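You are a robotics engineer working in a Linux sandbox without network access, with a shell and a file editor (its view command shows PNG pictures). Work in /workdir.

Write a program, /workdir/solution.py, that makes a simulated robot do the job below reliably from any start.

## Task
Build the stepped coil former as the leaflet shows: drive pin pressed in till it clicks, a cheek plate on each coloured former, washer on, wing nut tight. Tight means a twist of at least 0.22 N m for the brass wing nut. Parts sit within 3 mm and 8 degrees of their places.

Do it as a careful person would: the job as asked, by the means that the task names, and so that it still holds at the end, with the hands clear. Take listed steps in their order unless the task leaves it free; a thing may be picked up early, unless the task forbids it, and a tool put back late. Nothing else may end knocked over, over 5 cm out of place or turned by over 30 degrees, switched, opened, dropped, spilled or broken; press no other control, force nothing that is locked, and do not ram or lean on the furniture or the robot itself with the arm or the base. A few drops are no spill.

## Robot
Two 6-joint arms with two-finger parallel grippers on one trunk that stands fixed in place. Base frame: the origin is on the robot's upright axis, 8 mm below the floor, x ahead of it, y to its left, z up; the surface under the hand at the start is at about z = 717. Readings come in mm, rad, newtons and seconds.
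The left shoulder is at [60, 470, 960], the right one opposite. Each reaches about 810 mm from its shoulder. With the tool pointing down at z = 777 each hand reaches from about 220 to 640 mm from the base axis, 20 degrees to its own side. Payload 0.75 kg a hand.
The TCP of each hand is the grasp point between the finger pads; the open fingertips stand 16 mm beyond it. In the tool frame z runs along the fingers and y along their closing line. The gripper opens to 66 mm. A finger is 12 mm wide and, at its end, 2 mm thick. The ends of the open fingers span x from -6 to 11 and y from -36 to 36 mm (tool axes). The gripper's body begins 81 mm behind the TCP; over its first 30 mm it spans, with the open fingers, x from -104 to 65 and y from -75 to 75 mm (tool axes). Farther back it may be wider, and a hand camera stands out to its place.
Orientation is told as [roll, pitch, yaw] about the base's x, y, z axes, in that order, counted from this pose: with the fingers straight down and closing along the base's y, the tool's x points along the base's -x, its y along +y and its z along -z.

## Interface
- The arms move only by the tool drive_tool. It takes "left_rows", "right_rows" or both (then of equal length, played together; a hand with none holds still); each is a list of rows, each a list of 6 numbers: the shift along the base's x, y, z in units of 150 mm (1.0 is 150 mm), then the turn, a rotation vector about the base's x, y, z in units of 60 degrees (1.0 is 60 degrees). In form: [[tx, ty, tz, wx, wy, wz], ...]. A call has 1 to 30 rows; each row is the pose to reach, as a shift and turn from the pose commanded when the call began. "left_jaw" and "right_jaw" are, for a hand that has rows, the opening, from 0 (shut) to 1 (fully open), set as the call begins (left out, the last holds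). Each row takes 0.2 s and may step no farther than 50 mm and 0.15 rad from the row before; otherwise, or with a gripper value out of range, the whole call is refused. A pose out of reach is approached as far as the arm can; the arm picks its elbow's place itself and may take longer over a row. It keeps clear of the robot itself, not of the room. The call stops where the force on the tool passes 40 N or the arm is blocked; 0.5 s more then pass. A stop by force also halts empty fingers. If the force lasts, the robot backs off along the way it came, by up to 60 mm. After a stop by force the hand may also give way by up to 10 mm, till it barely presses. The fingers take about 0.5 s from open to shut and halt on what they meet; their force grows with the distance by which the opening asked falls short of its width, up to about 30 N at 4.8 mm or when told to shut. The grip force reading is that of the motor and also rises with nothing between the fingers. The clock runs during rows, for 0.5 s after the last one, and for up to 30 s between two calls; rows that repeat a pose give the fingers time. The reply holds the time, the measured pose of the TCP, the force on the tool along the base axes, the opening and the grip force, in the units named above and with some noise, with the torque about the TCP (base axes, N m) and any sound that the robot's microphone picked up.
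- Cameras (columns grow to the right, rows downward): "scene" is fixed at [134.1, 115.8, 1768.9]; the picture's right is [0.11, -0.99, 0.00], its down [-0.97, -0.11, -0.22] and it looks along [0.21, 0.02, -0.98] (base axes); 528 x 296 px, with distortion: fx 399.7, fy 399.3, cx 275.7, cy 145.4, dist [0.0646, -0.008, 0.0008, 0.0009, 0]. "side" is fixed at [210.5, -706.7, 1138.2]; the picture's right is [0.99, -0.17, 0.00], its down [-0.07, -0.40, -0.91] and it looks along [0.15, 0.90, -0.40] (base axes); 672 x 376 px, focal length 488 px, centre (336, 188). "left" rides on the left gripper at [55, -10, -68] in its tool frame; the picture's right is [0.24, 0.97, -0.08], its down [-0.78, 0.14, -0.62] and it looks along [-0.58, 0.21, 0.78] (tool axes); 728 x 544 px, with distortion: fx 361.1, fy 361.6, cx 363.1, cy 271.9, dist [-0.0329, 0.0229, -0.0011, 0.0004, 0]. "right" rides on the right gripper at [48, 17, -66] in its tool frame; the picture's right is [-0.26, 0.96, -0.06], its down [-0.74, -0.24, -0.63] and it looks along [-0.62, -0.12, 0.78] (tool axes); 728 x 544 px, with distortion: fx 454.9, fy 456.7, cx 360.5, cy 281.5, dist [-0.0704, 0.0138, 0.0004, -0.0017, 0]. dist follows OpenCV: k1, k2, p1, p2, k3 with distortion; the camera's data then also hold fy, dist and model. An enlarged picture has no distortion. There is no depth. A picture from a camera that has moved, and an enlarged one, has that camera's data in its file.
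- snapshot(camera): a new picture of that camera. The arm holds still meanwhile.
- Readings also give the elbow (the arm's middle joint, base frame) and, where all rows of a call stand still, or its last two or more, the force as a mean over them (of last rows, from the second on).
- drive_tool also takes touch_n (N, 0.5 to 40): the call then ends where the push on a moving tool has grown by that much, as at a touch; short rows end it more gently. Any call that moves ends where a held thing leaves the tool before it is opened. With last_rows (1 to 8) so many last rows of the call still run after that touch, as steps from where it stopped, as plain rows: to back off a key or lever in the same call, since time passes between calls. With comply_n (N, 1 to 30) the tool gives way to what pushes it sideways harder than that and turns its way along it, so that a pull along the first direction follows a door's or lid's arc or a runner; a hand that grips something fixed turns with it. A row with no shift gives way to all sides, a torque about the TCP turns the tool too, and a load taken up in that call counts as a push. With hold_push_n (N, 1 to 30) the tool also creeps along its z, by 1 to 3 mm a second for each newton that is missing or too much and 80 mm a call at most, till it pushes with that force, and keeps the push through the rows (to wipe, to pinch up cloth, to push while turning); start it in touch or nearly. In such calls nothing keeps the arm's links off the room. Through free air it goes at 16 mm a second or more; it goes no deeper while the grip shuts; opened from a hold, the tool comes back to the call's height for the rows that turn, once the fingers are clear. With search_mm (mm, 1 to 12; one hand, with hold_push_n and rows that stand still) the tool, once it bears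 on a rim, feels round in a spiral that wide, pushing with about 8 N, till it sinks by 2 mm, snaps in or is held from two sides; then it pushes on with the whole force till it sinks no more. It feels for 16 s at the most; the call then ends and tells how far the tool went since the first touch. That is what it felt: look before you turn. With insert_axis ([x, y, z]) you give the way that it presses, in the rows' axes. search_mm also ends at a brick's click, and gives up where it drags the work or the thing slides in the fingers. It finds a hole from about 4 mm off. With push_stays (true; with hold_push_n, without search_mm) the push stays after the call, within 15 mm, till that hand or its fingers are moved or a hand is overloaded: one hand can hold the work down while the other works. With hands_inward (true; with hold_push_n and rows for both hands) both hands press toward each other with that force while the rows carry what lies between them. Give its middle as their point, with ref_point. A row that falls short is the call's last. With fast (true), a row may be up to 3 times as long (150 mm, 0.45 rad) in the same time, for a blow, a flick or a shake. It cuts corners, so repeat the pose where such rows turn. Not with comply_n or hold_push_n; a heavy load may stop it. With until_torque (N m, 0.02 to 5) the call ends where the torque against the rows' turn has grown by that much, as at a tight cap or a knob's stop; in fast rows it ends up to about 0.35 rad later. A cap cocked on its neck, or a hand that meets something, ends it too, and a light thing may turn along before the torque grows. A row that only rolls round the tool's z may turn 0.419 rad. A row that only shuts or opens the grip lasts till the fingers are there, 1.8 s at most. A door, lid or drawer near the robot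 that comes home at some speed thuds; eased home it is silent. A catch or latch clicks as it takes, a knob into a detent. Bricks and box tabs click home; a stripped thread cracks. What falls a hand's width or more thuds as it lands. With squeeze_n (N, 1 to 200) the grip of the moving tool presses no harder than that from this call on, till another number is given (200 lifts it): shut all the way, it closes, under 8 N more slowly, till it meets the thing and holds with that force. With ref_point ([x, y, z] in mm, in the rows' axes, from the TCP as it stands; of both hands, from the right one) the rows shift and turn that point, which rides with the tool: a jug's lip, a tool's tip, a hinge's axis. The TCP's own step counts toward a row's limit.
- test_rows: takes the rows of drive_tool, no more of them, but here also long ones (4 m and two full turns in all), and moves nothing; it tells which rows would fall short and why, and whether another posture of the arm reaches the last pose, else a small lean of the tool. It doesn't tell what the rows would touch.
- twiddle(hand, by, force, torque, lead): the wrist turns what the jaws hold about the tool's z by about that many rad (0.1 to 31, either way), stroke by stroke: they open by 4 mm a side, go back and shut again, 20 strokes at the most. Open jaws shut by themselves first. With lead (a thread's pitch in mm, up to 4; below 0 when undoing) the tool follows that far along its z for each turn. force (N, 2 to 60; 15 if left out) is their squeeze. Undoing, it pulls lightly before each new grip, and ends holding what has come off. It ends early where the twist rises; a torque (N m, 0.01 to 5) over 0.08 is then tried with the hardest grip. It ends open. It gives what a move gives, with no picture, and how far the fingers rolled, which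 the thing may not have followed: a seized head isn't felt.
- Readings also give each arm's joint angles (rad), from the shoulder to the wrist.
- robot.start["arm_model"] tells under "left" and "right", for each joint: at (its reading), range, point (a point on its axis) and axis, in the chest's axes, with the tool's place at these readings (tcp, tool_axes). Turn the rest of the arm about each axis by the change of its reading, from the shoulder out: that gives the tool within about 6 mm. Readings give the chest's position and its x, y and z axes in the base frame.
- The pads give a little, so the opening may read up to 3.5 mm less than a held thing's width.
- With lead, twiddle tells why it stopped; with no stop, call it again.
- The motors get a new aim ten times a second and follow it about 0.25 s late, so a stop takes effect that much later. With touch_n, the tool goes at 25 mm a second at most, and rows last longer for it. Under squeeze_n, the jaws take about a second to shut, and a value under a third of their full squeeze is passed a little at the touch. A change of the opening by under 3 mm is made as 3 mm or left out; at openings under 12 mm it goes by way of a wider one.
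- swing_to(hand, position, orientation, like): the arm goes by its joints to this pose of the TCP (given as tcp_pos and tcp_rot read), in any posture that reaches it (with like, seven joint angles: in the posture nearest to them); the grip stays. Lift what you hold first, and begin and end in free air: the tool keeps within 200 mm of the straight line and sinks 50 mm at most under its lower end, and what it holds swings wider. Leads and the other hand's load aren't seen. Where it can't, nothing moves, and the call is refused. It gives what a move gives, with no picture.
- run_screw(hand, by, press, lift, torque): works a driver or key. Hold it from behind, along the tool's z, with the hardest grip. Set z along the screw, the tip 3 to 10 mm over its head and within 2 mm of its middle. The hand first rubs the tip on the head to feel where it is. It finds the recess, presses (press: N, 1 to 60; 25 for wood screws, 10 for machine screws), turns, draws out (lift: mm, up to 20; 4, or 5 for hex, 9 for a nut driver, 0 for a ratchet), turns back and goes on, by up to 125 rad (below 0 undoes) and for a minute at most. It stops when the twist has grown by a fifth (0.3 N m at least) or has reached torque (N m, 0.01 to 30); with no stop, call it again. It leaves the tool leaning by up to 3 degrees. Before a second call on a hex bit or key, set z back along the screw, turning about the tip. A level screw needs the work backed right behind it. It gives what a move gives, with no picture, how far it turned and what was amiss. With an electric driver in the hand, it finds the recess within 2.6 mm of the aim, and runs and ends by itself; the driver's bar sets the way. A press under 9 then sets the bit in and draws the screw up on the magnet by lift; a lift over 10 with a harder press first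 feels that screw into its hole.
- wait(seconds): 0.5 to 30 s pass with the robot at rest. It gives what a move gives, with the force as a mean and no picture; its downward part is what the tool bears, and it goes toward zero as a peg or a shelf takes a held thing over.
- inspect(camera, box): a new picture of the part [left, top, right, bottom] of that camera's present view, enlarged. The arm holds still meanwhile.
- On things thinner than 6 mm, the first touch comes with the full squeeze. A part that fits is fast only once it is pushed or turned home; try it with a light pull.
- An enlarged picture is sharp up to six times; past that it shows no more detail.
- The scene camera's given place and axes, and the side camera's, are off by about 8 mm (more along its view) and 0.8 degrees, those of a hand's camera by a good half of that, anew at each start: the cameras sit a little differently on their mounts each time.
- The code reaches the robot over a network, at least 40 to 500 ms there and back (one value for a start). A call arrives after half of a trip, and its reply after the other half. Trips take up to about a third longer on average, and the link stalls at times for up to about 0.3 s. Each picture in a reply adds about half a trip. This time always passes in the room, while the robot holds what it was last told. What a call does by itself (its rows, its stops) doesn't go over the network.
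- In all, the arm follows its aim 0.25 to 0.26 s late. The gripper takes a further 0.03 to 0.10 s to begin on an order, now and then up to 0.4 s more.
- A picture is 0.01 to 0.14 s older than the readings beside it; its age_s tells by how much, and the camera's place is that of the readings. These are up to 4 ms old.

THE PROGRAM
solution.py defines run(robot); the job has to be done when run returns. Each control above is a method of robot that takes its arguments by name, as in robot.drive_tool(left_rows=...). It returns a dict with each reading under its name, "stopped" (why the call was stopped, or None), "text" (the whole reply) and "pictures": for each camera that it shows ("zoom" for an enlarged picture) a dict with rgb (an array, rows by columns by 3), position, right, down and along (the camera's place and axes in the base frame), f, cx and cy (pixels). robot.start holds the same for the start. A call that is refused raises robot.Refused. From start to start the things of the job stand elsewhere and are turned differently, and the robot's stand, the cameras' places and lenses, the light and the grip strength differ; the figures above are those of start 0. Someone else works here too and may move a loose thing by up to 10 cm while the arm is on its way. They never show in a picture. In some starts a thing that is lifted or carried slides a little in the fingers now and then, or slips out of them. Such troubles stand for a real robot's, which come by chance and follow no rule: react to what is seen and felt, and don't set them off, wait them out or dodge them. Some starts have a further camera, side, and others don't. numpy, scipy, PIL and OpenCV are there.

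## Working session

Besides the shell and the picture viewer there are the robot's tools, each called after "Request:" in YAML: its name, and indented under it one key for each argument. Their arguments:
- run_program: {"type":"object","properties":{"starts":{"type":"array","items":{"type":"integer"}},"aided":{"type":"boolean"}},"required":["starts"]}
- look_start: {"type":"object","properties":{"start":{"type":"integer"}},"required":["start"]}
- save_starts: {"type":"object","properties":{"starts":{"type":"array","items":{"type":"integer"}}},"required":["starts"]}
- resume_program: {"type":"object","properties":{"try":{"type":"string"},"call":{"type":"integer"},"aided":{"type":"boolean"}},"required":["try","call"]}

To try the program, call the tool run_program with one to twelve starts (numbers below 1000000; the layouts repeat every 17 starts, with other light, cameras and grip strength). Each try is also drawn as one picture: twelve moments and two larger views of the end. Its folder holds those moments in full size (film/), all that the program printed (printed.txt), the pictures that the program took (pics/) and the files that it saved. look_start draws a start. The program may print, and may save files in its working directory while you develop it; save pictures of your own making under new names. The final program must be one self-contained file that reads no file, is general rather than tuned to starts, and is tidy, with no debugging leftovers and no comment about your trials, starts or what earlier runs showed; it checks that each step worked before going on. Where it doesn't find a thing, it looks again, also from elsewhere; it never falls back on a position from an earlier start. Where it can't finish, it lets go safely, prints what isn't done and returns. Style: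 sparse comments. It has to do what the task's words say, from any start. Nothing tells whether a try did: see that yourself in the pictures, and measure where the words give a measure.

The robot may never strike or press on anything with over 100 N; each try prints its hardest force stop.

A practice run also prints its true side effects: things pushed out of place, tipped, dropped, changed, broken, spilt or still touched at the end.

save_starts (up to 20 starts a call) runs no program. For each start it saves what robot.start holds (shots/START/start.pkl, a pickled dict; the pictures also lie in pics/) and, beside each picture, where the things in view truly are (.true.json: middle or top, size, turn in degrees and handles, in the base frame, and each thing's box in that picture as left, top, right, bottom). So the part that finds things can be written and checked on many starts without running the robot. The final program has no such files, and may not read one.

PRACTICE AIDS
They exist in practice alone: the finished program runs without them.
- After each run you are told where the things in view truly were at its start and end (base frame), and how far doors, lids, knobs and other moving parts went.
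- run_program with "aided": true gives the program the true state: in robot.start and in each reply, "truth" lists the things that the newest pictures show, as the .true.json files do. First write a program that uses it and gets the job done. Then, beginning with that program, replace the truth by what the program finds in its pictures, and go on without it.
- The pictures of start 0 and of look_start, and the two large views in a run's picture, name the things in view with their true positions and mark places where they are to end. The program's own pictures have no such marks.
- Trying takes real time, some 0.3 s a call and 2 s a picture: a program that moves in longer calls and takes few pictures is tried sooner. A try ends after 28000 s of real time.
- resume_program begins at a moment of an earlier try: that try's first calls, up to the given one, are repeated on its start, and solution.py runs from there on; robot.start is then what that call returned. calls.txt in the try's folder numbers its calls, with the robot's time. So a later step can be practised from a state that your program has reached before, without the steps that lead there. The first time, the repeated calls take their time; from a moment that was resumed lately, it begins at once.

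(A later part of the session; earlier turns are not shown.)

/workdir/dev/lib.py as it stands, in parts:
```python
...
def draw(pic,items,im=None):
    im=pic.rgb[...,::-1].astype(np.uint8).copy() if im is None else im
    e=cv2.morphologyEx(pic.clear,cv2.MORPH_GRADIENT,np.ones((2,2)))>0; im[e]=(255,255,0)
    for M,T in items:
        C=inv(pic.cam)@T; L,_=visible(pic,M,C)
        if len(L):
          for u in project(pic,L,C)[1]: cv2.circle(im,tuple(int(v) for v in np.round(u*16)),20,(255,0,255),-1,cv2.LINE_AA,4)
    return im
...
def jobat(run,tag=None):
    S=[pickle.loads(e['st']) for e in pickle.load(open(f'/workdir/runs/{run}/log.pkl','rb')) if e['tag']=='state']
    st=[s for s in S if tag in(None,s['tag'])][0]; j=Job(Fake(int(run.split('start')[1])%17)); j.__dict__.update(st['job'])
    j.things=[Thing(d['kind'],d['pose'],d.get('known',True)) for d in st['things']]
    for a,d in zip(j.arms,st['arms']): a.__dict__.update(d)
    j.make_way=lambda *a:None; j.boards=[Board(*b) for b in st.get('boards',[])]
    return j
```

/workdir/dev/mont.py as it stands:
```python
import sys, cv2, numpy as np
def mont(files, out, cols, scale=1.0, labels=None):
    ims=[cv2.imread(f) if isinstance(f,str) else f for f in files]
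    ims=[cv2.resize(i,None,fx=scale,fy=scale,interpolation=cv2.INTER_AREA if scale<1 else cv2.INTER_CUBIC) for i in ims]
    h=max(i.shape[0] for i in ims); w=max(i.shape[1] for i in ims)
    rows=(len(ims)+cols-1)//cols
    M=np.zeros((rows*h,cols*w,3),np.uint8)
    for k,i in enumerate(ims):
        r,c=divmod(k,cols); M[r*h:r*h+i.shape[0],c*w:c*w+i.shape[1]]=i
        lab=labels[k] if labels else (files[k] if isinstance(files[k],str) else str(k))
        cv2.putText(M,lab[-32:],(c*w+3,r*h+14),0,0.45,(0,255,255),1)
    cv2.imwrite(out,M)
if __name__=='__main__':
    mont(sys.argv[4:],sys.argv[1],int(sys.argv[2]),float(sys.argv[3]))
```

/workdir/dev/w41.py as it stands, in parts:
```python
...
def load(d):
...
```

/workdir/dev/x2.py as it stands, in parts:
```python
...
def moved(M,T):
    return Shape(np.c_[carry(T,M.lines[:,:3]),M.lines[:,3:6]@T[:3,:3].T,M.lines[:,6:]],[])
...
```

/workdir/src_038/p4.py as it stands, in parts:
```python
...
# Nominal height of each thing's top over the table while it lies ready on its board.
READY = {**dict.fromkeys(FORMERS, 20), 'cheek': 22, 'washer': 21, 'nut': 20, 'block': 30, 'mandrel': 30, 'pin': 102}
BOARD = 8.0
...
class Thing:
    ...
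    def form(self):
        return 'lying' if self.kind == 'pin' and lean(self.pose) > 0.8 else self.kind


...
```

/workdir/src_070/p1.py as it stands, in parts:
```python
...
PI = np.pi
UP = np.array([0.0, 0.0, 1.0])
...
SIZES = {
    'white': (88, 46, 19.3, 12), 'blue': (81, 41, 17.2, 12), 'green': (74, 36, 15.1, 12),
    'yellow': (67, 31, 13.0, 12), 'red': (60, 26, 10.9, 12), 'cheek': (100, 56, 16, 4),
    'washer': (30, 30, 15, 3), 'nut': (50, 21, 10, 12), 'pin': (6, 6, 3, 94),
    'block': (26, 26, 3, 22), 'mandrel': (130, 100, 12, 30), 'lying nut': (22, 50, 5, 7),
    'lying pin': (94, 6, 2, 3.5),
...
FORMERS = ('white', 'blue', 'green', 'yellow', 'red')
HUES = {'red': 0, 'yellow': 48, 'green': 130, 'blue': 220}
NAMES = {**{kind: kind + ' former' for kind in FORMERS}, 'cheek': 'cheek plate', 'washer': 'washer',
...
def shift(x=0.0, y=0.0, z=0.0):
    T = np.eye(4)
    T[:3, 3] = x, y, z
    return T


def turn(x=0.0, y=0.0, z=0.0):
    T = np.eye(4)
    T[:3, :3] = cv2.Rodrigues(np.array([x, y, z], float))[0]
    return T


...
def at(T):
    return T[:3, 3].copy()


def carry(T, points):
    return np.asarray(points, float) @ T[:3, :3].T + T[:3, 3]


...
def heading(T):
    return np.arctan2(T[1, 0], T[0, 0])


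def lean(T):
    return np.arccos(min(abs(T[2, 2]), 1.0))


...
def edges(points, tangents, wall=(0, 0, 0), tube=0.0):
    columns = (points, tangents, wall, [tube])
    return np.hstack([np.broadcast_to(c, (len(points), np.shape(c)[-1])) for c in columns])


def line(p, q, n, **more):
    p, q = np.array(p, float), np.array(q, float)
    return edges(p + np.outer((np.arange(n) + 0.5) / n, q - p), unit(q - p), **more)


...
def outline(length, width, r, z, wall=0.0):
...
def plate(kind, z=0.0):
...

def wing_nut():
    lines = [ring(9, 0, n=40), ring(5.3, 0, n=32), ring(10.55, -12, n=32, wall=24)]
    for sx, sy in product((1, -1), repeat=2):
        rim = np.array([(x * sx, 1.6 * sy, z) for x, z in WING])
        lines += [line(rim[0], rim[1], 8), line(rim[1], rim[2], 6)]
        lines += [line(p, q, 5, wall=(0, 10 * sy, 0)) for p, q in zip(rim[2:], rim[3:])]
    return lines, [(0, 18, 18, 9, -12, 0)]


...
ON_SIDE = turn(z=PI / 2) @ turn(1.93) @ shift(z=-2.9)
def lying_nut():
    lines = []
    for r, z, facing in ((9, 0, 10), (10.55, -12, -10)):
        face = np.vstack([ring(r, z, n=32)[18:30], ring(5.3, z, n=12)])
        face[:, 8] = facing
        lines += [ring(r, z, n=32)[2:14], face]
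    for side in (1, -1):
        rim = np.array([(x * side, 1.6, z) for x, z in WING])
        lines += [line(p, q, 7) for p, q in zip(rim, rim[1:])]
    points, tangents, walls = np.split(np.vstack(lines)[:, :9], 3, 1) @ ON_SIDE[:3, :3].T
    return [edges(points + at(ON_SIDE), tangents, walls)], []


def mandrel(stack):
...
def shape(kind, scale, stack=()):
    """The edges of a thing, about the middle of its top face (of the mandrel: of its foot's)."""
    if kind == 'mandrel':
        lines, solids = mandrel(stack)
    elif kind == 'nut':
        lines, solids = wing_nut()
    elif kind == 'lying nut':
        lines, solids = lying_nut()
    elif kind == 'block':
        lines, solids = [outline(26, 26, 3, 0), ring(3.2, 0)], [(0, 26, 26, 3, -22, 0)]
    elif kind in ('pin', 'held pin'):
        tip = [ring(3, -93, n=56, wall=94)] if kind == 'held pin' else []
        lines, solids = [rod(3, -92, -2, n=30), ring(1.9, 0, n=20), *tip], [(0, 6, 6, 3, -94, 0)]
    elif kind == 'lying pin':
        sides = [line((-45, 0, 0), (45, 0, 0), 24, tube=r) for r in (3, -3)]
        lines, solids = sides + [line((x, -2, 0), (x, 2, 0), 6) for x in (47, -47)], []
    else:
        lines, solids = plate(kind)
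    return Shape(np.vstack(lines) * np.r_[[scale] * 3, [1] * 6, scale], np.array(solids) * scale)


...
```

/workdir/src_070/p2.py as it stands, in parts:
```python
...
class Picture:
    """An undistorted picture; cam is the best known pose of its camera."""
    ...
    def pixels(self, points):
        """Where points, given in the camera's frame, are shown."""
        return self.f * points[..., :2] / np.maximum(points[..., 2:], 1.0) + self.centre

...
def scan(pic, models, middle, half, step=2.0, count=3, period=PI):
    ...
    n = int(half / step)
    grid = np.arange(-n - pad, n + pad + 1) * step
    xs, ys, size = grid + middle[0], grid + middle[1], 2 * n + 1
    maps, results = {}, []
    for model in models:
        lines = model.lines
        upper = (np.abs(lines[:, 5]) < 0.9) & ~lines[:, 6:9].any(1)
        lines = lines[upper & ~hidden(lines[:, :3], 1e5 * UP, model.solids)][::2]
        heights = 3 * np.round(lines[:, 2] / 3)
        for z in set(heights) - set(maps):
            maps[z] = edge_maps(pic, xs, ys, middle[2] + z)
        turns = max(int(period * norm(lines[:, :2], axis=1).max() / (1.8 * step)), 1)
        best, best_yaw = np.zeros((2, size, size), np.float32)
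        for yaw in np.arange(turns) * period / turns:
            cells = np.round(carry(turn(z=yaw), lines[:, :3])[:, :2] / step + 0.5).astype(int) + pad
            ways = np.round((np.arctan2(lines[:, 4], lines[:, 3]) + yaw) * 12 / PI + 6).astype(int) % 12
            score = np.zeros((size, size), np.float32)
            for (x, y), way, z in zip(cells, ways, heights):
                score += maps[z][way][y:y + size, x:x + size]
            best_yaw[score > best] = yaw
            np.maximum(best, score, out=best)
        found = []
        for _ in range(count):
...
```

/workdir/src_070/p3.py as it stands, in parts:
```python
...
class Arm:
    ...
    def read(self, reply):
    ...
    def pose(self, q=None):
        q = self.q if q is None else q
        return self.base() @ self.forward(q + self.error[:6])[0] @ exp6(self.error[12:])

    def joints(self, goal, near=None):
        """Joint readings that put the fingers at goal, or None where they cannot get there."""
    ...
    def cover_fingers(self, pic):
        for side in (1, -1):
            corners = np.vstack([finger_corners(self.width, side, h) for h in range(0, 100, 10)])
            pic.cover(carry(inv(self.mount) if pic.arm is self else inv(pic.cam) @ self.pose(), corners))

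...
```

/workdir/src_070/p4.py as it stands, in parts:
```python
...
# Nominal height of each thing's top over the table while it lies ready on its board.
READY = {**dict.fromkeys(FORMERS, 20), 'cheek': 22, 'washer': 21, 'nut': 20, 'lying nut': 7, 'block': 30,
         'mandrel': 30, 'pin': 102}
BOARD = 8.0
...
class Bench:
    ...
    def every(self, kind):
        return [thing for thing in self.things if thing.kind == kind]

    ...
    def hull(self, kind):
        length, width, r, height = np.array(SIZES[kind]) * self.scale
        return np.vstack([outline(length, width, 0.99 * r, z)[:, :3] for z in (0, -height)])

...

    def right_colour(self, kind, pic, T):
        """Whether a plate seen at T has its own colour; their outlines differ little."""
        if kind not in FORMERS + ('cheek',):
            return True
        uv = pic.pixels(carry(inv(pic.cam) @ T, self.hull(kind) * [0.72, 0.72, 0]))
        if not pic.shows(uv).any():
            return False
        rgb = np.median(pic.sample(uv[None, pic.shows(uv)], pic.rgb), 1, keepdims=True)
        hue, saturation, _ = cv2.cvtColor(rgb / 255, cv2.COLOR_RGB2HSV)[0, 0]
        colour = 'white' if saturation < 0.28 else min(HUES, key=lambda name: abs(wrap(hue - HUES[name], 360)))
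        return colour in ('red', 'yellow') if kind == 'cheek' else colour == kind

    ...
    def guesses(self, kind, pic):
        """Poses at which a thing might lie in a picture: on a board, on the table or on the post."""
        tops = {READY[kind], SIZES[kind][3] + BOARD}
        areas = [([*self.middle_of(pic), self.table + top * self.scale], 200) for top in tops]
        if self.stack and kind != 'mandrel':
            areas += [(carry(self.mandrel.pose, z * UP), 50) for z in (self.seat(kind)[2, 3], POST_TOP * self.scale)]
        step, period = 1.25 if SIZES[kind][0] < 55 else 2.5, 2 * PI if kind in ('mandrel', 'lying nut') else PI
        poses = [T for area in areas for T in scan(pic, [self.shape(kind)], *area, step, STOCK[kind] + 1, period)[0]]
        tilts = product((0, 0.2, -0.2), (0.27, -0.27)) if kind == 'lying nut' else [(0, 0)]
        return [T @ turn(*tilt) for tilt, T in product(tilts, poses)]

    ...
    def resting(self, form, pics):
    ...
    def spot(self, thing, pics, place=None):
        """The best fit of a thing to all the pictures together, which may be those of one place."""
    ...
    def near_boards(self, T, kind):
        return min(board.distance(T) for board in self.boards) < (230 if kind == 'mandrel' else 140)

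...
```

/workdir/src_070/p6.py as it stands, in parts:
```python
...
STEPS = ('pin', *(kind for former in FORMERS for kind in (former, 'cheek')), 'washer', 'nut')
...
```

```bash
cd /workdir && cp final_070.py solution.py && cat runs/071_start199/notes.txt | tail -22 | cut -c1-250; cat runs/071_start201/notes.txt | tail -22 | cut -c1-250; ls runs/070_start199/pics | grep -E '^(309|311|313|338)'; cd runs/070_start199/pics; python3 /workdir/dev/mont.py /workdir/v/a199.png 2 1 309_zoom.png 311_zoom.png 313_zoom.png 338_zoom.png; cd ../../070_start201/pics; python3 /workdir/dev/mont.py /workdir/v/a201.png 2 1 285_zoom.png 317_zoom.png 346_zoom.png 444_zoom.png
```

```text
44 spot nut [ 223.86 -353.23  727.98] [0.75, 0.75, 0.75, 0.75, 0.57, 0.56]
44 spot pin [ 252.2 -347.4  806. ] [0.71, 0.37, 0.35, 0.35, 0.35, 0.35]
44 spot washer [282.51 141.8  728.46] [1.0, 1.0, 1.0, 1.0, 1.0, 1.0]
44 table 709.009 [('cheek', [295.0, 235.0, 730.0], True), ('cheek', [298.0, 323.0, 730.0], True), ('white', [254.0, -183.0, 728.0], True), ('green', [354.0, -197.0, 728.0], True), ('red', [388.0, -263.0, 728.0], True), ('blue', [359.0, -330.0, 728.0]
44 CHECKPOINT survey t 110.2 cpu 159.348
44 table 709.009 scale 0.942
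44 cheek True [294.76 235.37 729.63] 175.958
44 cheek True [297.97 322.5  729.69] 6.985
44 white True [ 254.41 -182.89  728.  ] -3.529
44 green True [ 353.76 -197.25  728.  ] 92.391
44 red True [ 388.17 -262.87  727.9 ] -0.41
44 blue True [ 358.94 -329.85  727.83] 6.531
44 mandrel True [390.13 -28.72 737.43] 160.006
44 cheek True [414.32 128.4  729.62] 174.191
44 cheek True [423.76 220.86 729.73] 174.211
44 cheek True [433.19 313.24 729.59] 174.105
44 yellow True [ 305.81 -387.54  728.02] -6.03
44 block True [ 274.17 -350.35  737.25] -3.718
44 nut True [ 223.86 -353.23  727.98] 145.81
44 pin True [ 252.2 -347.4  806. ] -1.368
44 washer True [282.51 141.8  728.46] 87.329
44 END t 110.2 cpu 159.351
45 spot nut [ 233.28 -193.98  721.72] [0.83, 0.82, 0.82, 0.82, 0.82, 0.82]
45 spot pin [ 290.82 -191.14  797.85] [0.75, 0.37, 0.37, 0.32, 0.32, 0.32]
45 spot washer [235.44 314.61 721.82] [1.0, 1.0, 1.0, 1.0, 1.0, 1.0]
45 table 702.028 [('red', [343.0, -69.0, 722.0], True), ('blue', [256.0, -22.0, 722.0], True), ('white', [357.0, -2.0, 722.0], True), ('yellow', [354.0, -234.0, 715.0], True), ('green', [285.0, -238.0, 719.0], True), ('mandrel', [335.0, 132.0, 731.0]
45 CHECKPOINT survey t 111.7 cpu 159.534
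45 table 702.028 scale 0.926
45 red True [342.82 -68.69 721.51] 9.346
45 blue True [255.7  -22.38 721.53] 55.063
45 white True [356.57  -2.42 721.84] 139.082
45 yellow True [ 353.81 -234.03  714.62] 5.241
45 green True [ 284.97 -237.81  719.39] 81.104
45 mandrel True [335.26 132.37 730.65] 4.656
45 cheek True [356.7  320.63 722.4 ] 2.795
45 cheek True [231.24 492.51 722.03] 162.673
45 cheek True [233.47 404.74 722.95] 167.585
45 cheek True [348.06 498.   722.26] 2.77
45 cheek True [352.42 409.23 722.35] 2.869
45 block True [ 292.16 -176.36  731.06] 2.629
45 nut True [ 233.28 -193.98  721.72] 82.212
45 pin True [ 290.82 -191.14  797.85] -24.592
45 washer True [235.44 314.61 721.82] 32.859
45 END t 111.7 cpu 159.536
309_zoom.json
309_zoom.png
311_zoom.json
311_zoom.png
313_zoom.json
313_zoom.png
338_zoom.json
338_zoom.png
```

View /workdir/v/a199.png

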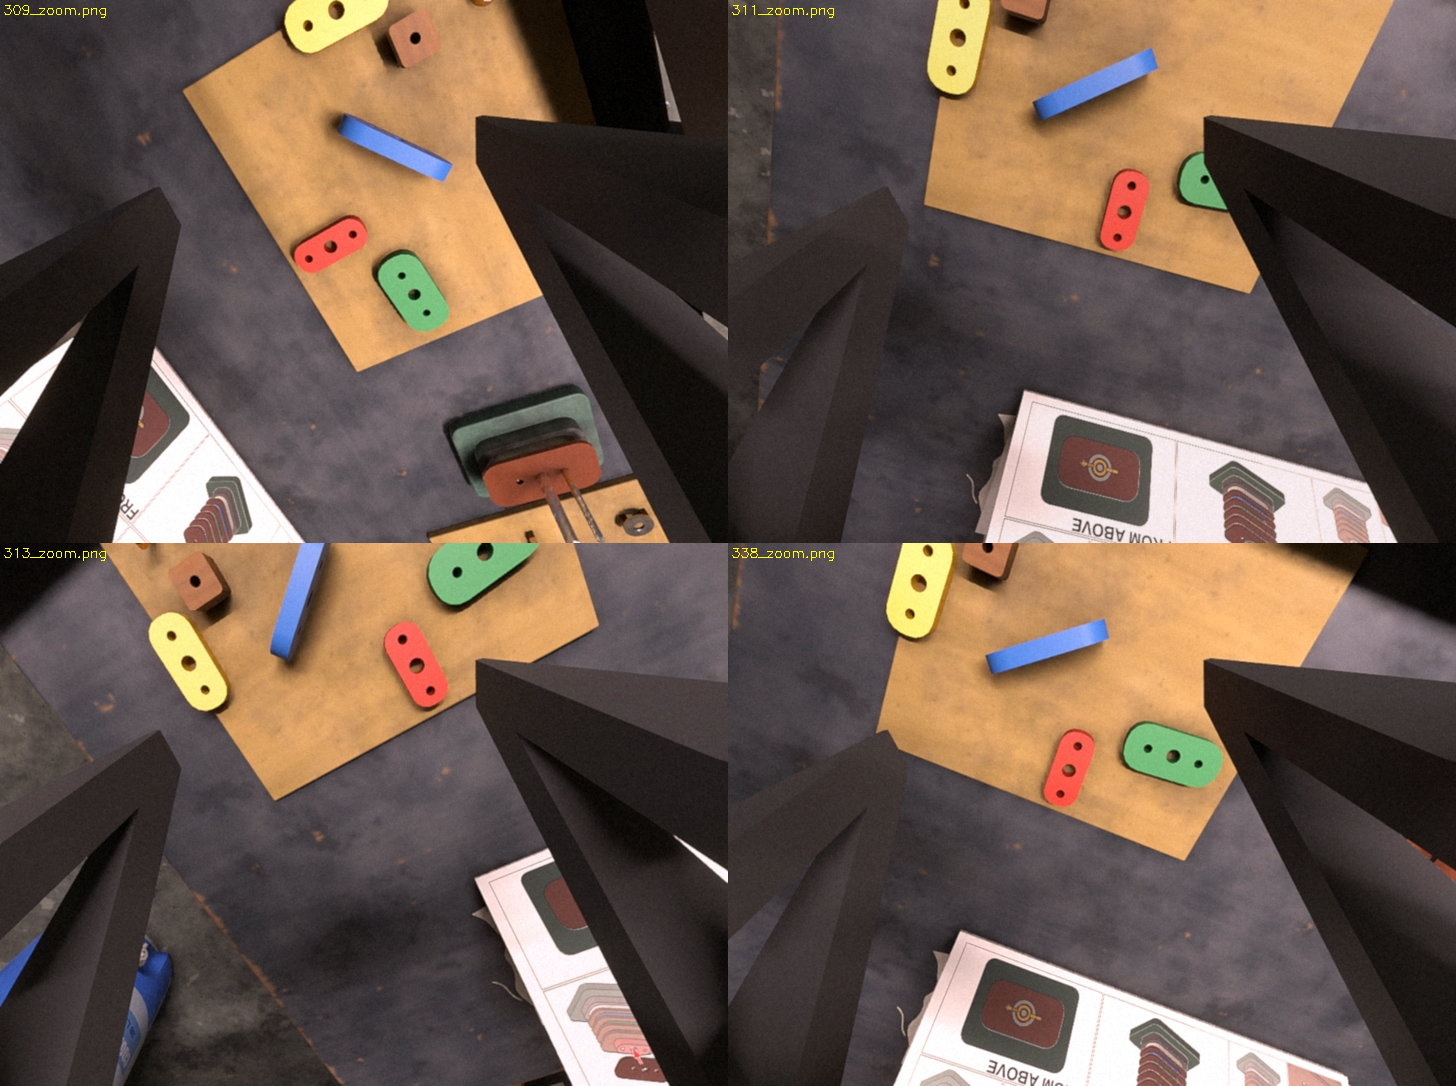

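View /workdir/v/a201.png

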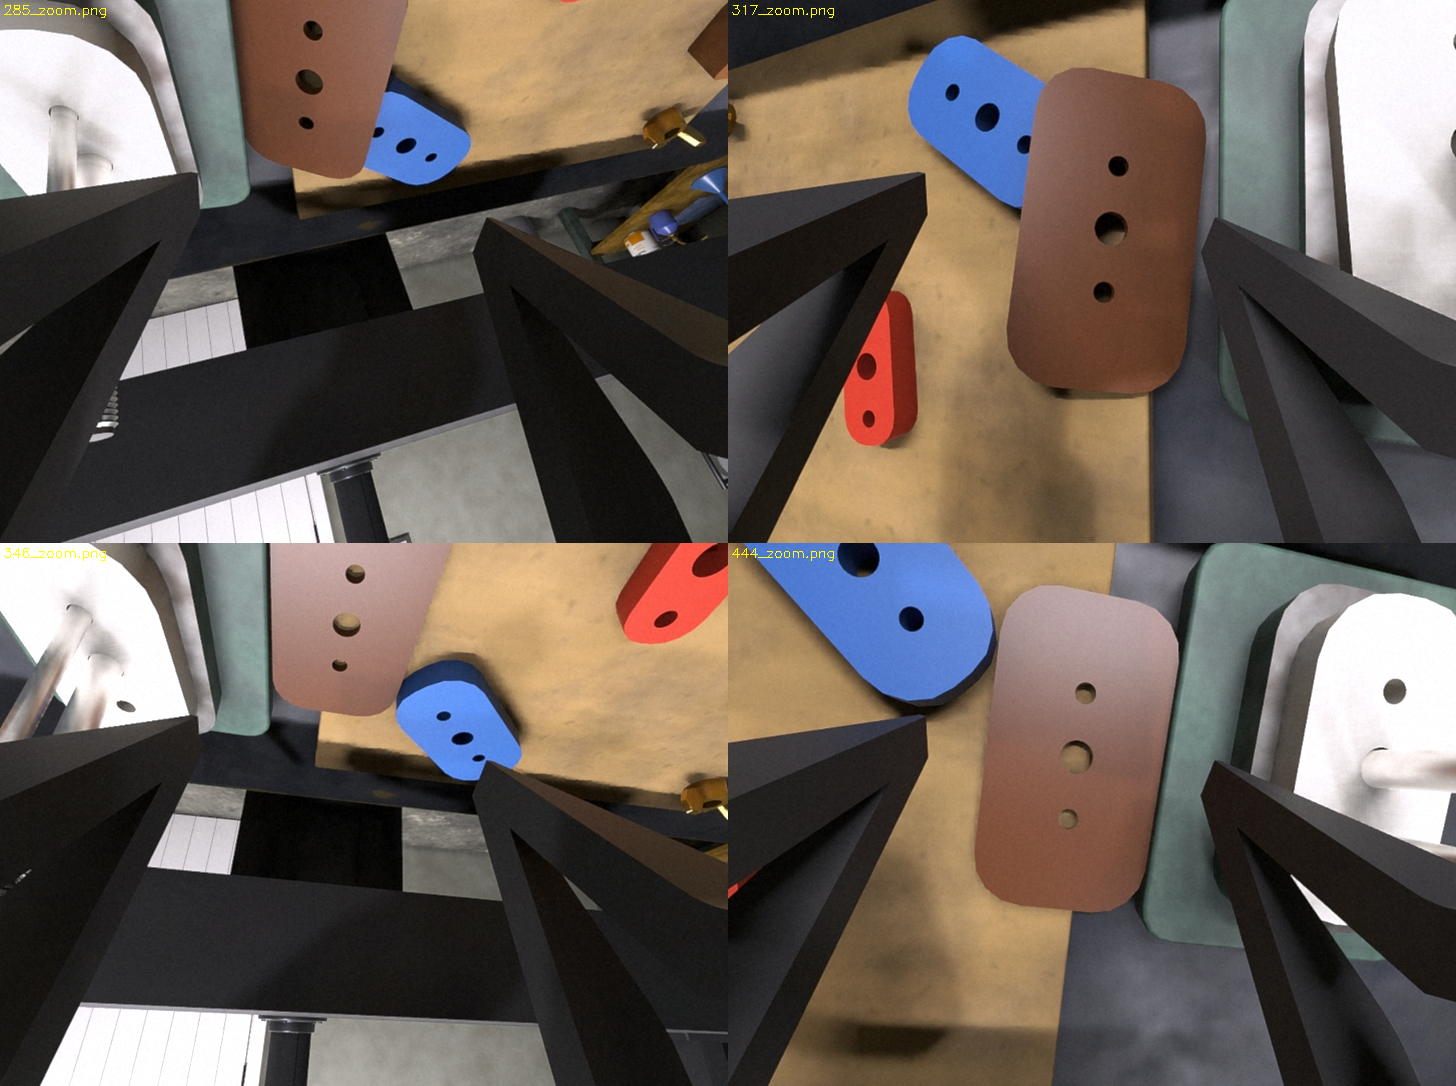

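```bash
cd /workdir && grep -n "def way_out" -A 62 runs/065_start91/solution.py | cut -c1-200; cat runs/065_start91/notes.txt | tail -30 | cut -c1-220; ls runs | grep -E '^06[45]'
```

```text
1671:    def way_out(self, thing):
1672-        """The free straight shift that takes a thing farthest from the robot, and no nearer to the table's end."""
1673-        def room(way):
1674-            return outside(carry(inv(shift(*way) @ thing.pose), clutter), *size).min()
1675-
1676-        clutter, size, ways = self.clutter(thing), np.array(SIZES[thing.form][:3]) * self.scale, [np.zeros(3)]
1677-        least = min(room(ways[0]) - 1, 3)
1678-        for angle in np.linspace(0.1, 1.1, 6) * np.sign(self.mandrel.pose[1, 3] - thing.pose[1, 3]):
1679-            for way in np.outer(range(5, 75, 5), [np.cos(angle), np.sin(angle), 0]):
1680-                if room(way) < least:
1681-                    break
1682-                ways.append(way)
1683-        return max(ways, key=lambda way: way[0])
1684-
1685-    def rake_out(self, thing):
1686-        """Draws a thing away from the robot's body with a corner of the shut fingertips in its hole."""
1687-        start, way = at(thing.pose), self.way_out(thing)
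1688-        hands = [shift(*start) @ turn(z=yaw) @ turn(y=tilt) @ DOWNWARD @ shift(1.6, 0, -TIP)
1689-                 for yaw, tilt in product(np.linspace(-0.9, 0.9, 7), (0.5, STEEP, 0.8))]
1690-        choices = [(self.strain(arm, T, 100) + arm.strain(shift(*way) @ T), arm, T) for arm in self.arms for T in hands]
1691-        usable = ((arm, T) for cost, arm, T in sorted(choices, key=lambda choice: choice[0])
1692-                  if cost < 14 and hand_clearance(T, 0, 0, self.obstacles(thing)) > 3 and self.free_way(arm, T, 4))
1693-        worthwhile = thing.form == thing.kind != 'pin' and start[0] < BODY_FRONT + 90 and way[0] > 15
1694-        arm, T = next(usable, (None, None)) if worthwhile else (None, None)
1695-        if arm is None:
1696-            raise Trouble(f'the {NAMES[thing.kind]} cannot be reached')
1697-        note('RAKE', arm.side, start, way, T[:3, 2])  #DEV
1698-        self.go(arm, shift(z=30) @ T, opening=OPEN)
1699-        self.refresh(thing, [self.look(arm)], 0.4)
1700-        T = shift(*at(thing.pose) - start) @ T
1701-        arm.jaws(0, squeeze_n=200)
1702-        arm.settle(shift(z=5) @ T, 1, 3)
1703-        arm.press(shift(z=-3) @ T, 3, [shift(*part * way - 3 * UP) @ T for part in np.linspace(0, 1, 16)])
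1704-        note('raked', gap6(arm.pose(), T)[:3], arm.force)  #DEV
1705-        arm.move(shift(z=30) @ arm.pose(), 8)
1706-        thing.pose, thing.known = shift(*way) @ thing.pose, False
1707-        self.find(thing)
1708-        if thing.pose[0, 3] < start[0] + 8:
1709-            raise Trouble(f'the {NAMES[thing.kind]} lies too close to the robot')
1710-
1711-    def fetch(self, thing, margin=10):
1712-        """Takes a thing; where that is easier, it is first moved to a handier place."""
1713-        def onward(arm, grip):
1714-            cost = self.best_spin(arm, thing.kind, grip)[0]
1715-            return cost if cost < 6.5 else np.inf
1716-
1717-        def detour(arm, _):
1718-            return rest + (4 if arm is nearest else 1.5)
1719-
1720-        if thing.form == 'lying pin':
1721-            return self.pick_up(thing)
1722-        if thing.form == 'lying nut':
1723-            self.stand_up(thing)
1724-        nearest, plan = self.nearest(), self.choose(thing, self.plans(thing, onward), margin)
1725-        if thing.kind != 'pin' and (plan is None or plan.cost > 2.2):
1726-            rest = min(onward(nearest, self.grip(thing.kind, tilt)) + 4 * abs(tilt) for tilt in TILTS)
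1727-            plans = self.plans(thing, detour)
1728-            if plan is None and thing.kind == 'nut':
1729-                plans += self.plans(thing, detour, 'wings')
1730-            passing = self.choose(thing, [p for p in plans if plan is None or p.cost < plan.cost], margin)
1731-            if passing:
1732-                self.take(thing, passing)
1733-                self.put_down(passing.arm, nearest)
499 REFUSED [ 188.55 -438.04  727.53] fall short: row 4, 5, 6 (row 4: the arm would meet the robot's body; short by 42.0 mm and 0.349 rad; no clear posture reaches the last pose from here;
500 REFUSED [ 187.94 -437.26  729.9 ] fall short: row 4, 5, 6 (row 4: the arm would meet the robot's body; short by 39.0 mm and 0.349 rad; no clear posture reaches the last pose from here;
501 REFUSED [ 184.69 -441.73  727.58] fall short: row 4, 5, 6 (row 4: the arm would meet the robot's body; short by 57.0 mm and 0.559 rad; no clear posture reaches the last pose from here)
502 REFUSED [ 184.32 -440.83  729.93] fall short: row 4, 5, 6 (row 4: the arm would meet the robot's body; short by 54.0 mm and 0.524 rad; no clear posture reaches the last pose from here)
503 REFUSED [ 186.95 -436.09  732.41] fall short: row 4, 5, 6 (row 4: the arm would meet the robot's body; short by 37.0 mm and 0.314 rad; no clear posture reaches the last pose from here)
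503 TROUBLE the yellow former cannot be reached
505 Traceback (most recent call last):
  File "solution.py", line 2045, in run
    main(restore(robot, Job) if robot.start.get('clock', 1) > 0 else Job(robot))
    ~~~~^^^^^^^^^^^^^^^^^^^^^^^^^^^^^^^^^^^^^^^^^^^^^^^^^^^^^^^^^^^^^^^^^^^^^^^^
  File "solution.py", line 2054, in main
    j.persist(t, 3); note('DONE'); print('DONE')
    ~~~~~~~~~^^^^^^
  File "solution.py", line 1518, in persist
    return self.install(thing)
           ~~~~~~~~~~~~^^^^^^^
  File "solution.py", line 1548, in install
    self.fetch(thing)
    ~~~~~~~~~~^^^^^^^
  File "solution.py", line 1738, in fetch
    self.fetch(thing, 0)
    ~~~~~~~~~~^^^^^^^^^^
  File "solution.py", line 1740, in fetch
    self.rake_out(thing)
    ~~~~~~~~~~~~~^^^^^^^
  File "solution.py", line 1696, in rake_out
    raise Trouble(f'the {NAMES[thing.kind]} cannot be reached')
<run_path>.Trouble: the yellow former cannot be reached

505 END t 1191.5 cpu 33.305
064_start91
065_start91
```

```bash
cd /workdir && for f in runs/*/notes.txt; do grep -h -A40 -E "slipped" $f | grep -E "slipped|FOUND" | grep -v "FOUND mandrel" | sed "s|^|$(basename $(dirname $f)) |" ; done | cut -c1-140 | head -150
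```

```text
031_start16 789 TROUBLE the wing nut slipped out of the fingers
031_start16 805 FOUND nut [349.94  32.02 835.59] 0.002
035_start43 608 TROUBLE the wing nut slipped out of the fingers
035_start43 622 FOUND nut [433.19 141.84 834.17] 0.002 0.881
035_start44 424 TROUBLE the cheek plate slipped out of the fingers
035_start44 439 FOUND cheek [414.51 276.29 704.68] 0.0 1.0
036_start35 615 TROUBLE the wing nut slipped out of the fingers
036_start35 629 FOUND nut [ 220.77 -312.03  733.62] 0.0 0.883
036_start47 423 TROUBLE the yellow former slipped out of the fingers
036_start47 440 FOUND yellow [343.67   0.38 733.45] 0.0 1.0
036_start52 822 TROUBLE the wing nut slipped out of the fingers
036_start52 835 FOUND nut [ 216.19 -320.33  731.81] 0.066 0.771
038_start20 542 TROUBLE the wing nut slipped out of the fingers
038_start20 556 FOUND nut [335.25   1.37 827.76] 0.001 0.905
038_start22 688 TROUBLE the wing nut slipped out of the fingers
038_start22 704 FOUND nut [ 366.66 -358.3   720.96] 0.001 0.891
038_start23 207 TROUBLE the cheek plate slipped out of the fingers
038_start23 219 FOUND cheek [349.74 162.83 730.45] 0.0 0.984
038_start23 338 TROUBLE the green former slipped out of the fingers
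038_start23 355 FOUND green [ 245.98 -231.12  730.23] 0.0 1.0
038_start69 600 TROUBLE the wing nut slipped out of the fingers
038_start69 745 FOUND nut [ 239.19 -335.84  732.92] 0.0 0.555
039_start69 600 TROUBLE the wing nut slipped out of the fingers
039_start69 616 FOUND lying nut [ 218.61 -289.39  729.19] 0.0 0.887
039_start69 648 FOUND lying nut [ 219.57 -290.28  728.88] 0.0 0.901
040_start69 639 TROUBLE the wing nut slipped out of the fingers
040_start69 648 FOUND nut [ 336.42 -290.92  729.8 ] 0.0 0.773
040_start69 674 FOUND nut [ 268.74 -269.59  729.72] 0.0 0.878
040_start69 699 FOUND nut [ 234.51 -262.36  730.71] 0.0 0.888
041_start69     raise Trouble(f'the {NAMES[self.unload().kind]} slipped out of the fingers')
041_start69 <run_path>.Trouble: the wing nut slipped out of the fingers
044_start27 206 TROUBLE the blue former slipped out of the fingers
044_start27 220 FOUND blue [403.41  41.95 720.02] 0.0 1.0
```

```bash
cd /workdir && python3 - <<'EOF'
import re
def sub(f,a,b,n=1):
    s=open(f).read(); assert s.count(a)==n,(f,a,s.count(a)); open(f,'w').write(s.replace(a,b))
p1,p2,p4,p5,p6=[f'src/p{k}.py' for k in (1,2,4,5,6)]
sub(p1,"""HUES = {""","""PLATES = FORMERS + ('cheek', 'washer')
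FALLEN = {'nut': 'lying nut', **{kind: 'standing ' + kind for kind in FORMERS}}
SIZES.update({FALLEN[kind]: (SIZES[kind][0], SIZES[kind][3], 1, SIZES[kind][1]) for kind in FORMERS})
HUES = {""")
sub(p1,"""def line(p, q, n, **more):""","""def moved(T, lines):
    points, tangents, walls = np.split(lines[:, :9], 3, 1) @ T[:3, :3].T
    return np.hstack([points + at(T), tangents, walls, lines[:, 9:]])


def line(p, q, n, **more):""")
sub(p1,"""    points, tangents, walls = np.split(np.vstack(lines)[:, :9], 3, 1) @ ON_SIDE[:3, :3].T
    return [edges(points + at(ON_SIDE), tangents, walls)], []
""","""    return [moved(ON_SIDE, np.vstack(lines))], []
""")
sub(p1,"""def wing_nut():""","""def standing(kind):
    \"\"\"A former on its long side.\"\"\"
    length, width, r, height = SIZES[kind]
    lines = []
    for side in (1, -1):
        face = moved(shift(0, side * height / 2, -width / 2) @ turn(PI / 2), outline(length, width, r, 0))
        face[:, 7] = side * width * (face[:, 2] < -0.6 * r)
        x = side * (length / 2 - r)
        lines += [face, line((x, -4, -r), (x, 4, -r), 12, tube=-side * r)]
    return lines, []


def wing_nut():""")
sub(p1,"""    else:
        lines, solids = plate(kind)
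""","""    elif kind in PLATES:
        lines, solids = plate(kind)
    else:
        lines, solids = standing(kind.split()[-1])
""")
sub(p2,"""        heights = 3 * np.round(lines[:, 2] / 3)
""","""        points, heights = lines[:, :3] + lines[:, 9:] * np.cross(UP, lines[:, 3:6]), 3 * np.round(lines[:, 2] / 3)
""")
sub(p2,"""carry(turn(z=yaw), lines[:, :3])[:, :2] / step""","""carry(turn(z=yaw), points)[:, :2] / step""")
sub(p4,"""'nut': 20, 'lying nut': 7, 'block': 30,
         'mandrel': 30, 'pin': 102}""","""'nut': 20, 'block': 30, 'mandrel': 30, 'pin': 102}""")
sub(p4,"""tops = {READY[kind], SIZES""","""tops = {READY.get(kind, SIZES[kind][3]), SIZES""")
sub(p4,"""    def right_colour(self, kind, pic, T):
        \"\"\"Whether a plate seen at T has its own colour; their outlines differ little.\"\"\"
        if kind not in FORMERS + ('cheek',):
            return True
        uv = pic.pixels(carry(inv(pic.cam) @ T, self.hull(kind) * [0.72, 0.72, 0]))""","""    def right_colour(self, form, pic, T):
        \"\"\"Whether a plate seen at T has its own colour; their outlines differ little.\"\"\"
        kind = form.split()[-1]
        if kind not in FORMERS + ('cheek',):
            return True
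        uv = pic.pixels(carry(inv(pic.cam) @ T, self.hull(form) * [0.72, 0.72, 0]))""")
sub(p4,"""        if kind == 'nut':
            fits += self.resting('lying nut', pics)""","""        if kind in FALLEN:
            fits += self.resting(FALLEN[kind], pics)""")
EOF
cat >> dev/lib.py <<'EOF'
def loadpic(j,run,n,width=66):
    f=f'/workdir/runs/{run}/pics/{n:03d}_zoom.png'; d=json.load(open(f[:-3]+'json')); d['rgb']=cv2.imread(f)[...,::-1]; p=Picture(d); p.file=f
    arm=min(j.arms,key=lambda a:abs(a.lens.f-p.f)); T=p.cam@inv(arm.given_mount)
    e=arm.error; arm.error=0*e; q=arm.joints(T); arm.error=e
    p.arm,p.q=arm,q; p.cam=arm.pose(q)@arm.mount; arm.width=width; arm.cover_fingers(p); return p
EOF
cat > dev/z1.py <<'EOF'
from lib import *
j=jobat('071_start199'); run='070_start199'; j.stack=STEPS[:3]
j.mandrel.pose=shift(339,-2,j.mandrel.pose[2,3])@turn(z=np.radians(172))
j.things=[t for t in j.things if t.kind not in('pin','white')]
blue=j.every('blue')[0]; ims=[];labs=[]
for ns in ((309,311,313),(315,317,320),(322,324,326),(328,330,333),(335,338,340),(348,350,352)):
    pics=[loadpic(j,run,n) for n in ns]; t=time.time(); f=j.spot(blue,pics); print(ns,f.form,f.quality,f.shown,at(f.pose),np.degrees([heading(f.pose),lean(f.pose)]),time.time()-t)
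    for p,n in zip(pics,ns):
        im=draw(p,[(j.shape(f.form or 'blue'),f.pose)]); c=np.clip(p.pixels(at(inv(p.cam)@f.pose)).astype(int),100,[628,444]); ims.append(im[c[1]-100:c[1]+100,c[0]-100:c[0]+100].copy()); labs.append(str(n))
mont(ims,'/workdir/v/z1.png',6,1.3,labs)
EOF
cd dev && python3 z1.py
```

```text
spot standing blue [ 313.96 -302.27  754.54] [0.86, 0.85, 0.85, 0.8, 0.8, 0.79]
(309, 311, 313) standing blue 0.851528384279476 1.0 [ 313.96 -302.27  754.54] [125.     0.04] 1.587547779083252
spot blue [ 358.94 -329.85  727.83] []
(315, 317, 320) None 0 0 [ 358.94 -329.85  727.83] [6.53 0.01] 1.5522496700286865
spot blue [ 358.94 -329.85  727.83] []
(322, 324, 326) None 0 0 [ 358.94 -329.85  727.83] [6.53 0.01] 1.4453141689300537
spot standing blue [ 314.06 -302.19  753.95] [0.96, 0.96, 0.96, 0.96, 0.94, 0.94]
(328, 330, 333) standing blue 0.9391891891891891 1.0 [ 314.06 -302.19  753.95] [125.02   0.04] 2.114933490753174
spot standing blue [ 314.36 -302.42  754.58] [0.9, 0.9, 0.89, 0.89, 0.89, 0.89]
(335, 338, 340) standing blue 0.8996138996138996 1.0 [ 314.36 -302.42  754.58] [124.96   0.46] 2.568547010421753
spot standing blue [ 313.56 -296.54  761.61] [0.86, 0.85, 0.85, 0.84, 0.83, 0.76]
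(348, 350, 352) standing blue 0.8558558558558559 1.0 [ 313.56 -296.54  761.61] [124.69   0.03] 2.2820141315460205
```

View /workdir/v/z1.png

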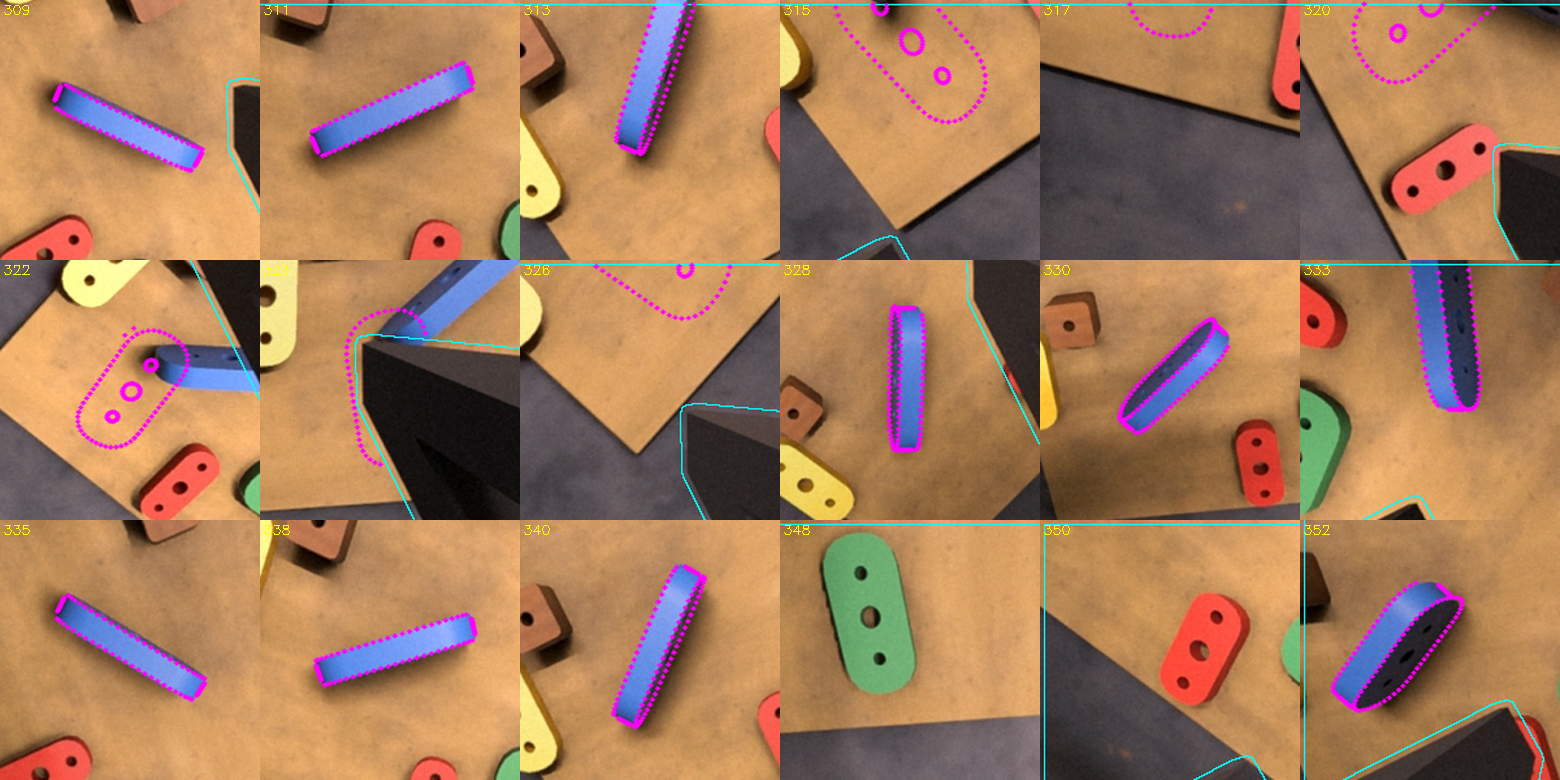

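```bash
cd /workdir/dev && nproc && cat > z2.py <<'EOF'
from lib import *
from multiprocessing import Pool
cv2.setNumThreads(1)
def triples(run):
    ps=sorted((int(os.path.basename(p).split('_')[0]),p) for p in glob.glob(f'/workdir/runs/{run}/pics/*_zoom.json'))
    hi=[n for n,p in ps[20:] if json.load(open(p))['position'][2]>995 and json.load(open(p))['f']<600]
    return [[n] for n,_ in ps[:20]]+[hi[k:k+3] for k in range(0,len(hi)-2,3)]
def work(a):
    st,run,ns=a; j=jobat(st); out=[]
    try: pics=[loadpic(j,run,n) for n in ns]
    except Exception as e: return []
    for k in FORMERS:
        fs=[f for f in j.resting(FALLEN[k],pics) if f.shown>0.7 and j.near_boards(f.pose,k)]
        if fs:
            f=max(fs,key=lambda f:f.quality); out.append((round(float(f.quality),2),k,run,ns,at(f.pose).round().tolist(),round(float(f.pose[2,3]-j.table-SIZES[k][1]*j.scale)),round(float(lean(f.pose)),2)))
    return out
if __name__=='__main__':
    jobs=[(st,run,ns) for st,run in (('071_start199','070_start199'),('071_start201','070_start201'),('038_start69','038_start69'),('067_start85','066_start85')) for ns in triples(run)]
    R=sorted(sum(Pool(4).map(work,jobs),[]),reverse=True); print(len(jobs))
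    for r in R[:45]: print(r)
EOF
time python3 z2.py
```

```text
2
315
(0.96, 'blue', '070_start199', [342, 344, 346], [316.0, -305.0, 759.0], 11, 0.0)
(0.96, 'blue', '070_start199', [328, 330, 333], [313.0, -301.0, 754.0], 6, 0.05)
(0.9, 'blue', '070_start199', [354, 357, 359], [315.0, -302.0, 754.0], 7, 0.0)
(0.9, 'blue', '070_start199', [335, 338, 340], [314.0, -302.0, 755.0], 7, 0.01)
(0.86, 'blue', '070_start199', [348, 350, 352], [314.0, -297.0, 762.0], 14, 0.0)
(0.86, 'blue', '070_start199', [309, 311, 313], [314.0, -302.0, 755.0], 7, 0.01)
(0.81, 'yellow', '038_start69', [9], [304.0, 14.0, 790.0], 48, 0.55)
(0.79, 'red', '038_start69', [62, 64, 66], [388.0, -266.0, 739.0], 2, 0.27)
(0.78, 'white', '070_start199', [29], [381.0, 21.0, 790.0], 37, 0.09)
(0.78, 'white', '066_start85', [18], [380.0, 90.0, 809.0], 46, 0.08)
(0.77, 'yellow', '070_start199', [50], [459.0, 89.0, 753.0], 15, 0.36)
(0.76, 'white', '038_start69', [46], [379.0, 19.0, 716.0], -40, 0.0)
(0.75, 'white', '070_start201', [42], [537.0, 522.0, 750.0], 5, 0.13)
(0.75, 'white', '038_start69', [1466, 1468, 1470], [179.0, -165.0, 779.0], 23, 0.61)
(0.75, 'white', '038_start69', [59], [366.0, 13.0, 763.0], 7, 0.09)
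(0.75, 'white', '038_start69', [51], [374.0, 49.0, 742.0], -14, 0.45)
(0.74, 'white', '070_start199', [17], [384.0, 29.0, 799.0], 47, 0.19)
(0.74, 'white', '038_start69', [18], [216.0, 109.0, 793.0], 37, 0.27)
(0.74, 'red', '038_start69', [4], [472.0, 16.0, 745.0], 8, 0.0)
(0.73, 'yellow', '066_start85', [57], [546.0, 573.0, 729.0], -20, 0.0)
(0.73, 'yellow', '038_start69', [51], [273.0, -129.0, 771.0], 29, 0.0)
(0.73, 'yellow', '038_start69', [26], [352.0, 27.0, 790.0], 48, 0.37)
(0.73, 'yellow', '038_start69', [24], [203.0, -67.0, 768.0], 26, 0.34)
(0.73, 'yellow', '038_start69', [18], [278.0, -70.0, 785.0], 43, 0.22)
(0.73, 'white', '070_start201', [59], [321.0, 117.0, 731.0], -14, 0.07)
(0.72, 'yellow', '070_start199', [6], [477.0, 94.0, 712.0], -27, 0.17)
(0.72, 'white', '038_start69', [49], [366.0, 11.0, 757.0], 1, 0.17)
(0.71, 'yellow', '070_start201', [24], [348.0, 505.0, 781.0], 50, 0.36)
(0.71, 'yellow', '070_start199', [439, 442, 444], [476.0, 266.0, 767.0], 29, 0.3)
(0.71, 'yellow', '038_start69', [42], [270.0, -131.0, 762.0], 20, 0.0)
(0.71, 'yellow', '038_start69', [39], [276.0, -111.0, 780.0], 38, 0.33)
(0.71, 'white', '038_start69', [1311, 1313, 1316], [179.0, -168.0, 778.0], 22, 0.58)
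(0.71, 'red', '066_start85', [57], [531.0, 559.0, 712.0], -32, 0.15)
(0.71, 'green', '070_start201', [42], [508.0, 516.0, 774.0], 39, 0.35)
(0.7, 'yellow', '066_start85', [24], [405.0, 512.0, 762.0], 13, 0.22)
(0.7, 'yellow', '038_start69', [21], [332.0, -20.0, 825.0], 83, 0.17)
(0.7, 'yellow', '038_start69', [4], [362.0, 35.0, 770.0], 28, 0.27)
(0.7, 'white', '038_start69', [1159, 1161, 1163], [179.0, -167.0, 781.0], 25, 0.55)
(0.69, 'yellow', '070_start201', [7], [350.0, 292.0, 772.0], 41, 0.49)
(0.69, 'yellow', '066_start85', [26], [245.0, 345.0, 756.0], 7, 0.17)
(0.69, 'yellow', '038_start69', [1279, 1281, 1285], [202.0, -364.0, 741.0], -1, 0.0)
(0.69, 'yellow', '038_start69', [56], [261.0, -132.0, 751.0], 9, 0.0)
(0.68, 'white', '070_start199', [15], [385.0, 10.0, 740.0], -13, 0.0)
(0.68, 'red', '070_start199', [446, 448, 450], [155.0, 273.0, 638.0], -95, 0.11)
(0.68, 'red', '066_start85', [410, 412, 414], [324.0, -164.0, 740.0], -4, 0.0)
real	7m26.934s
user	14m16.021s
sys	0m15.369s
```

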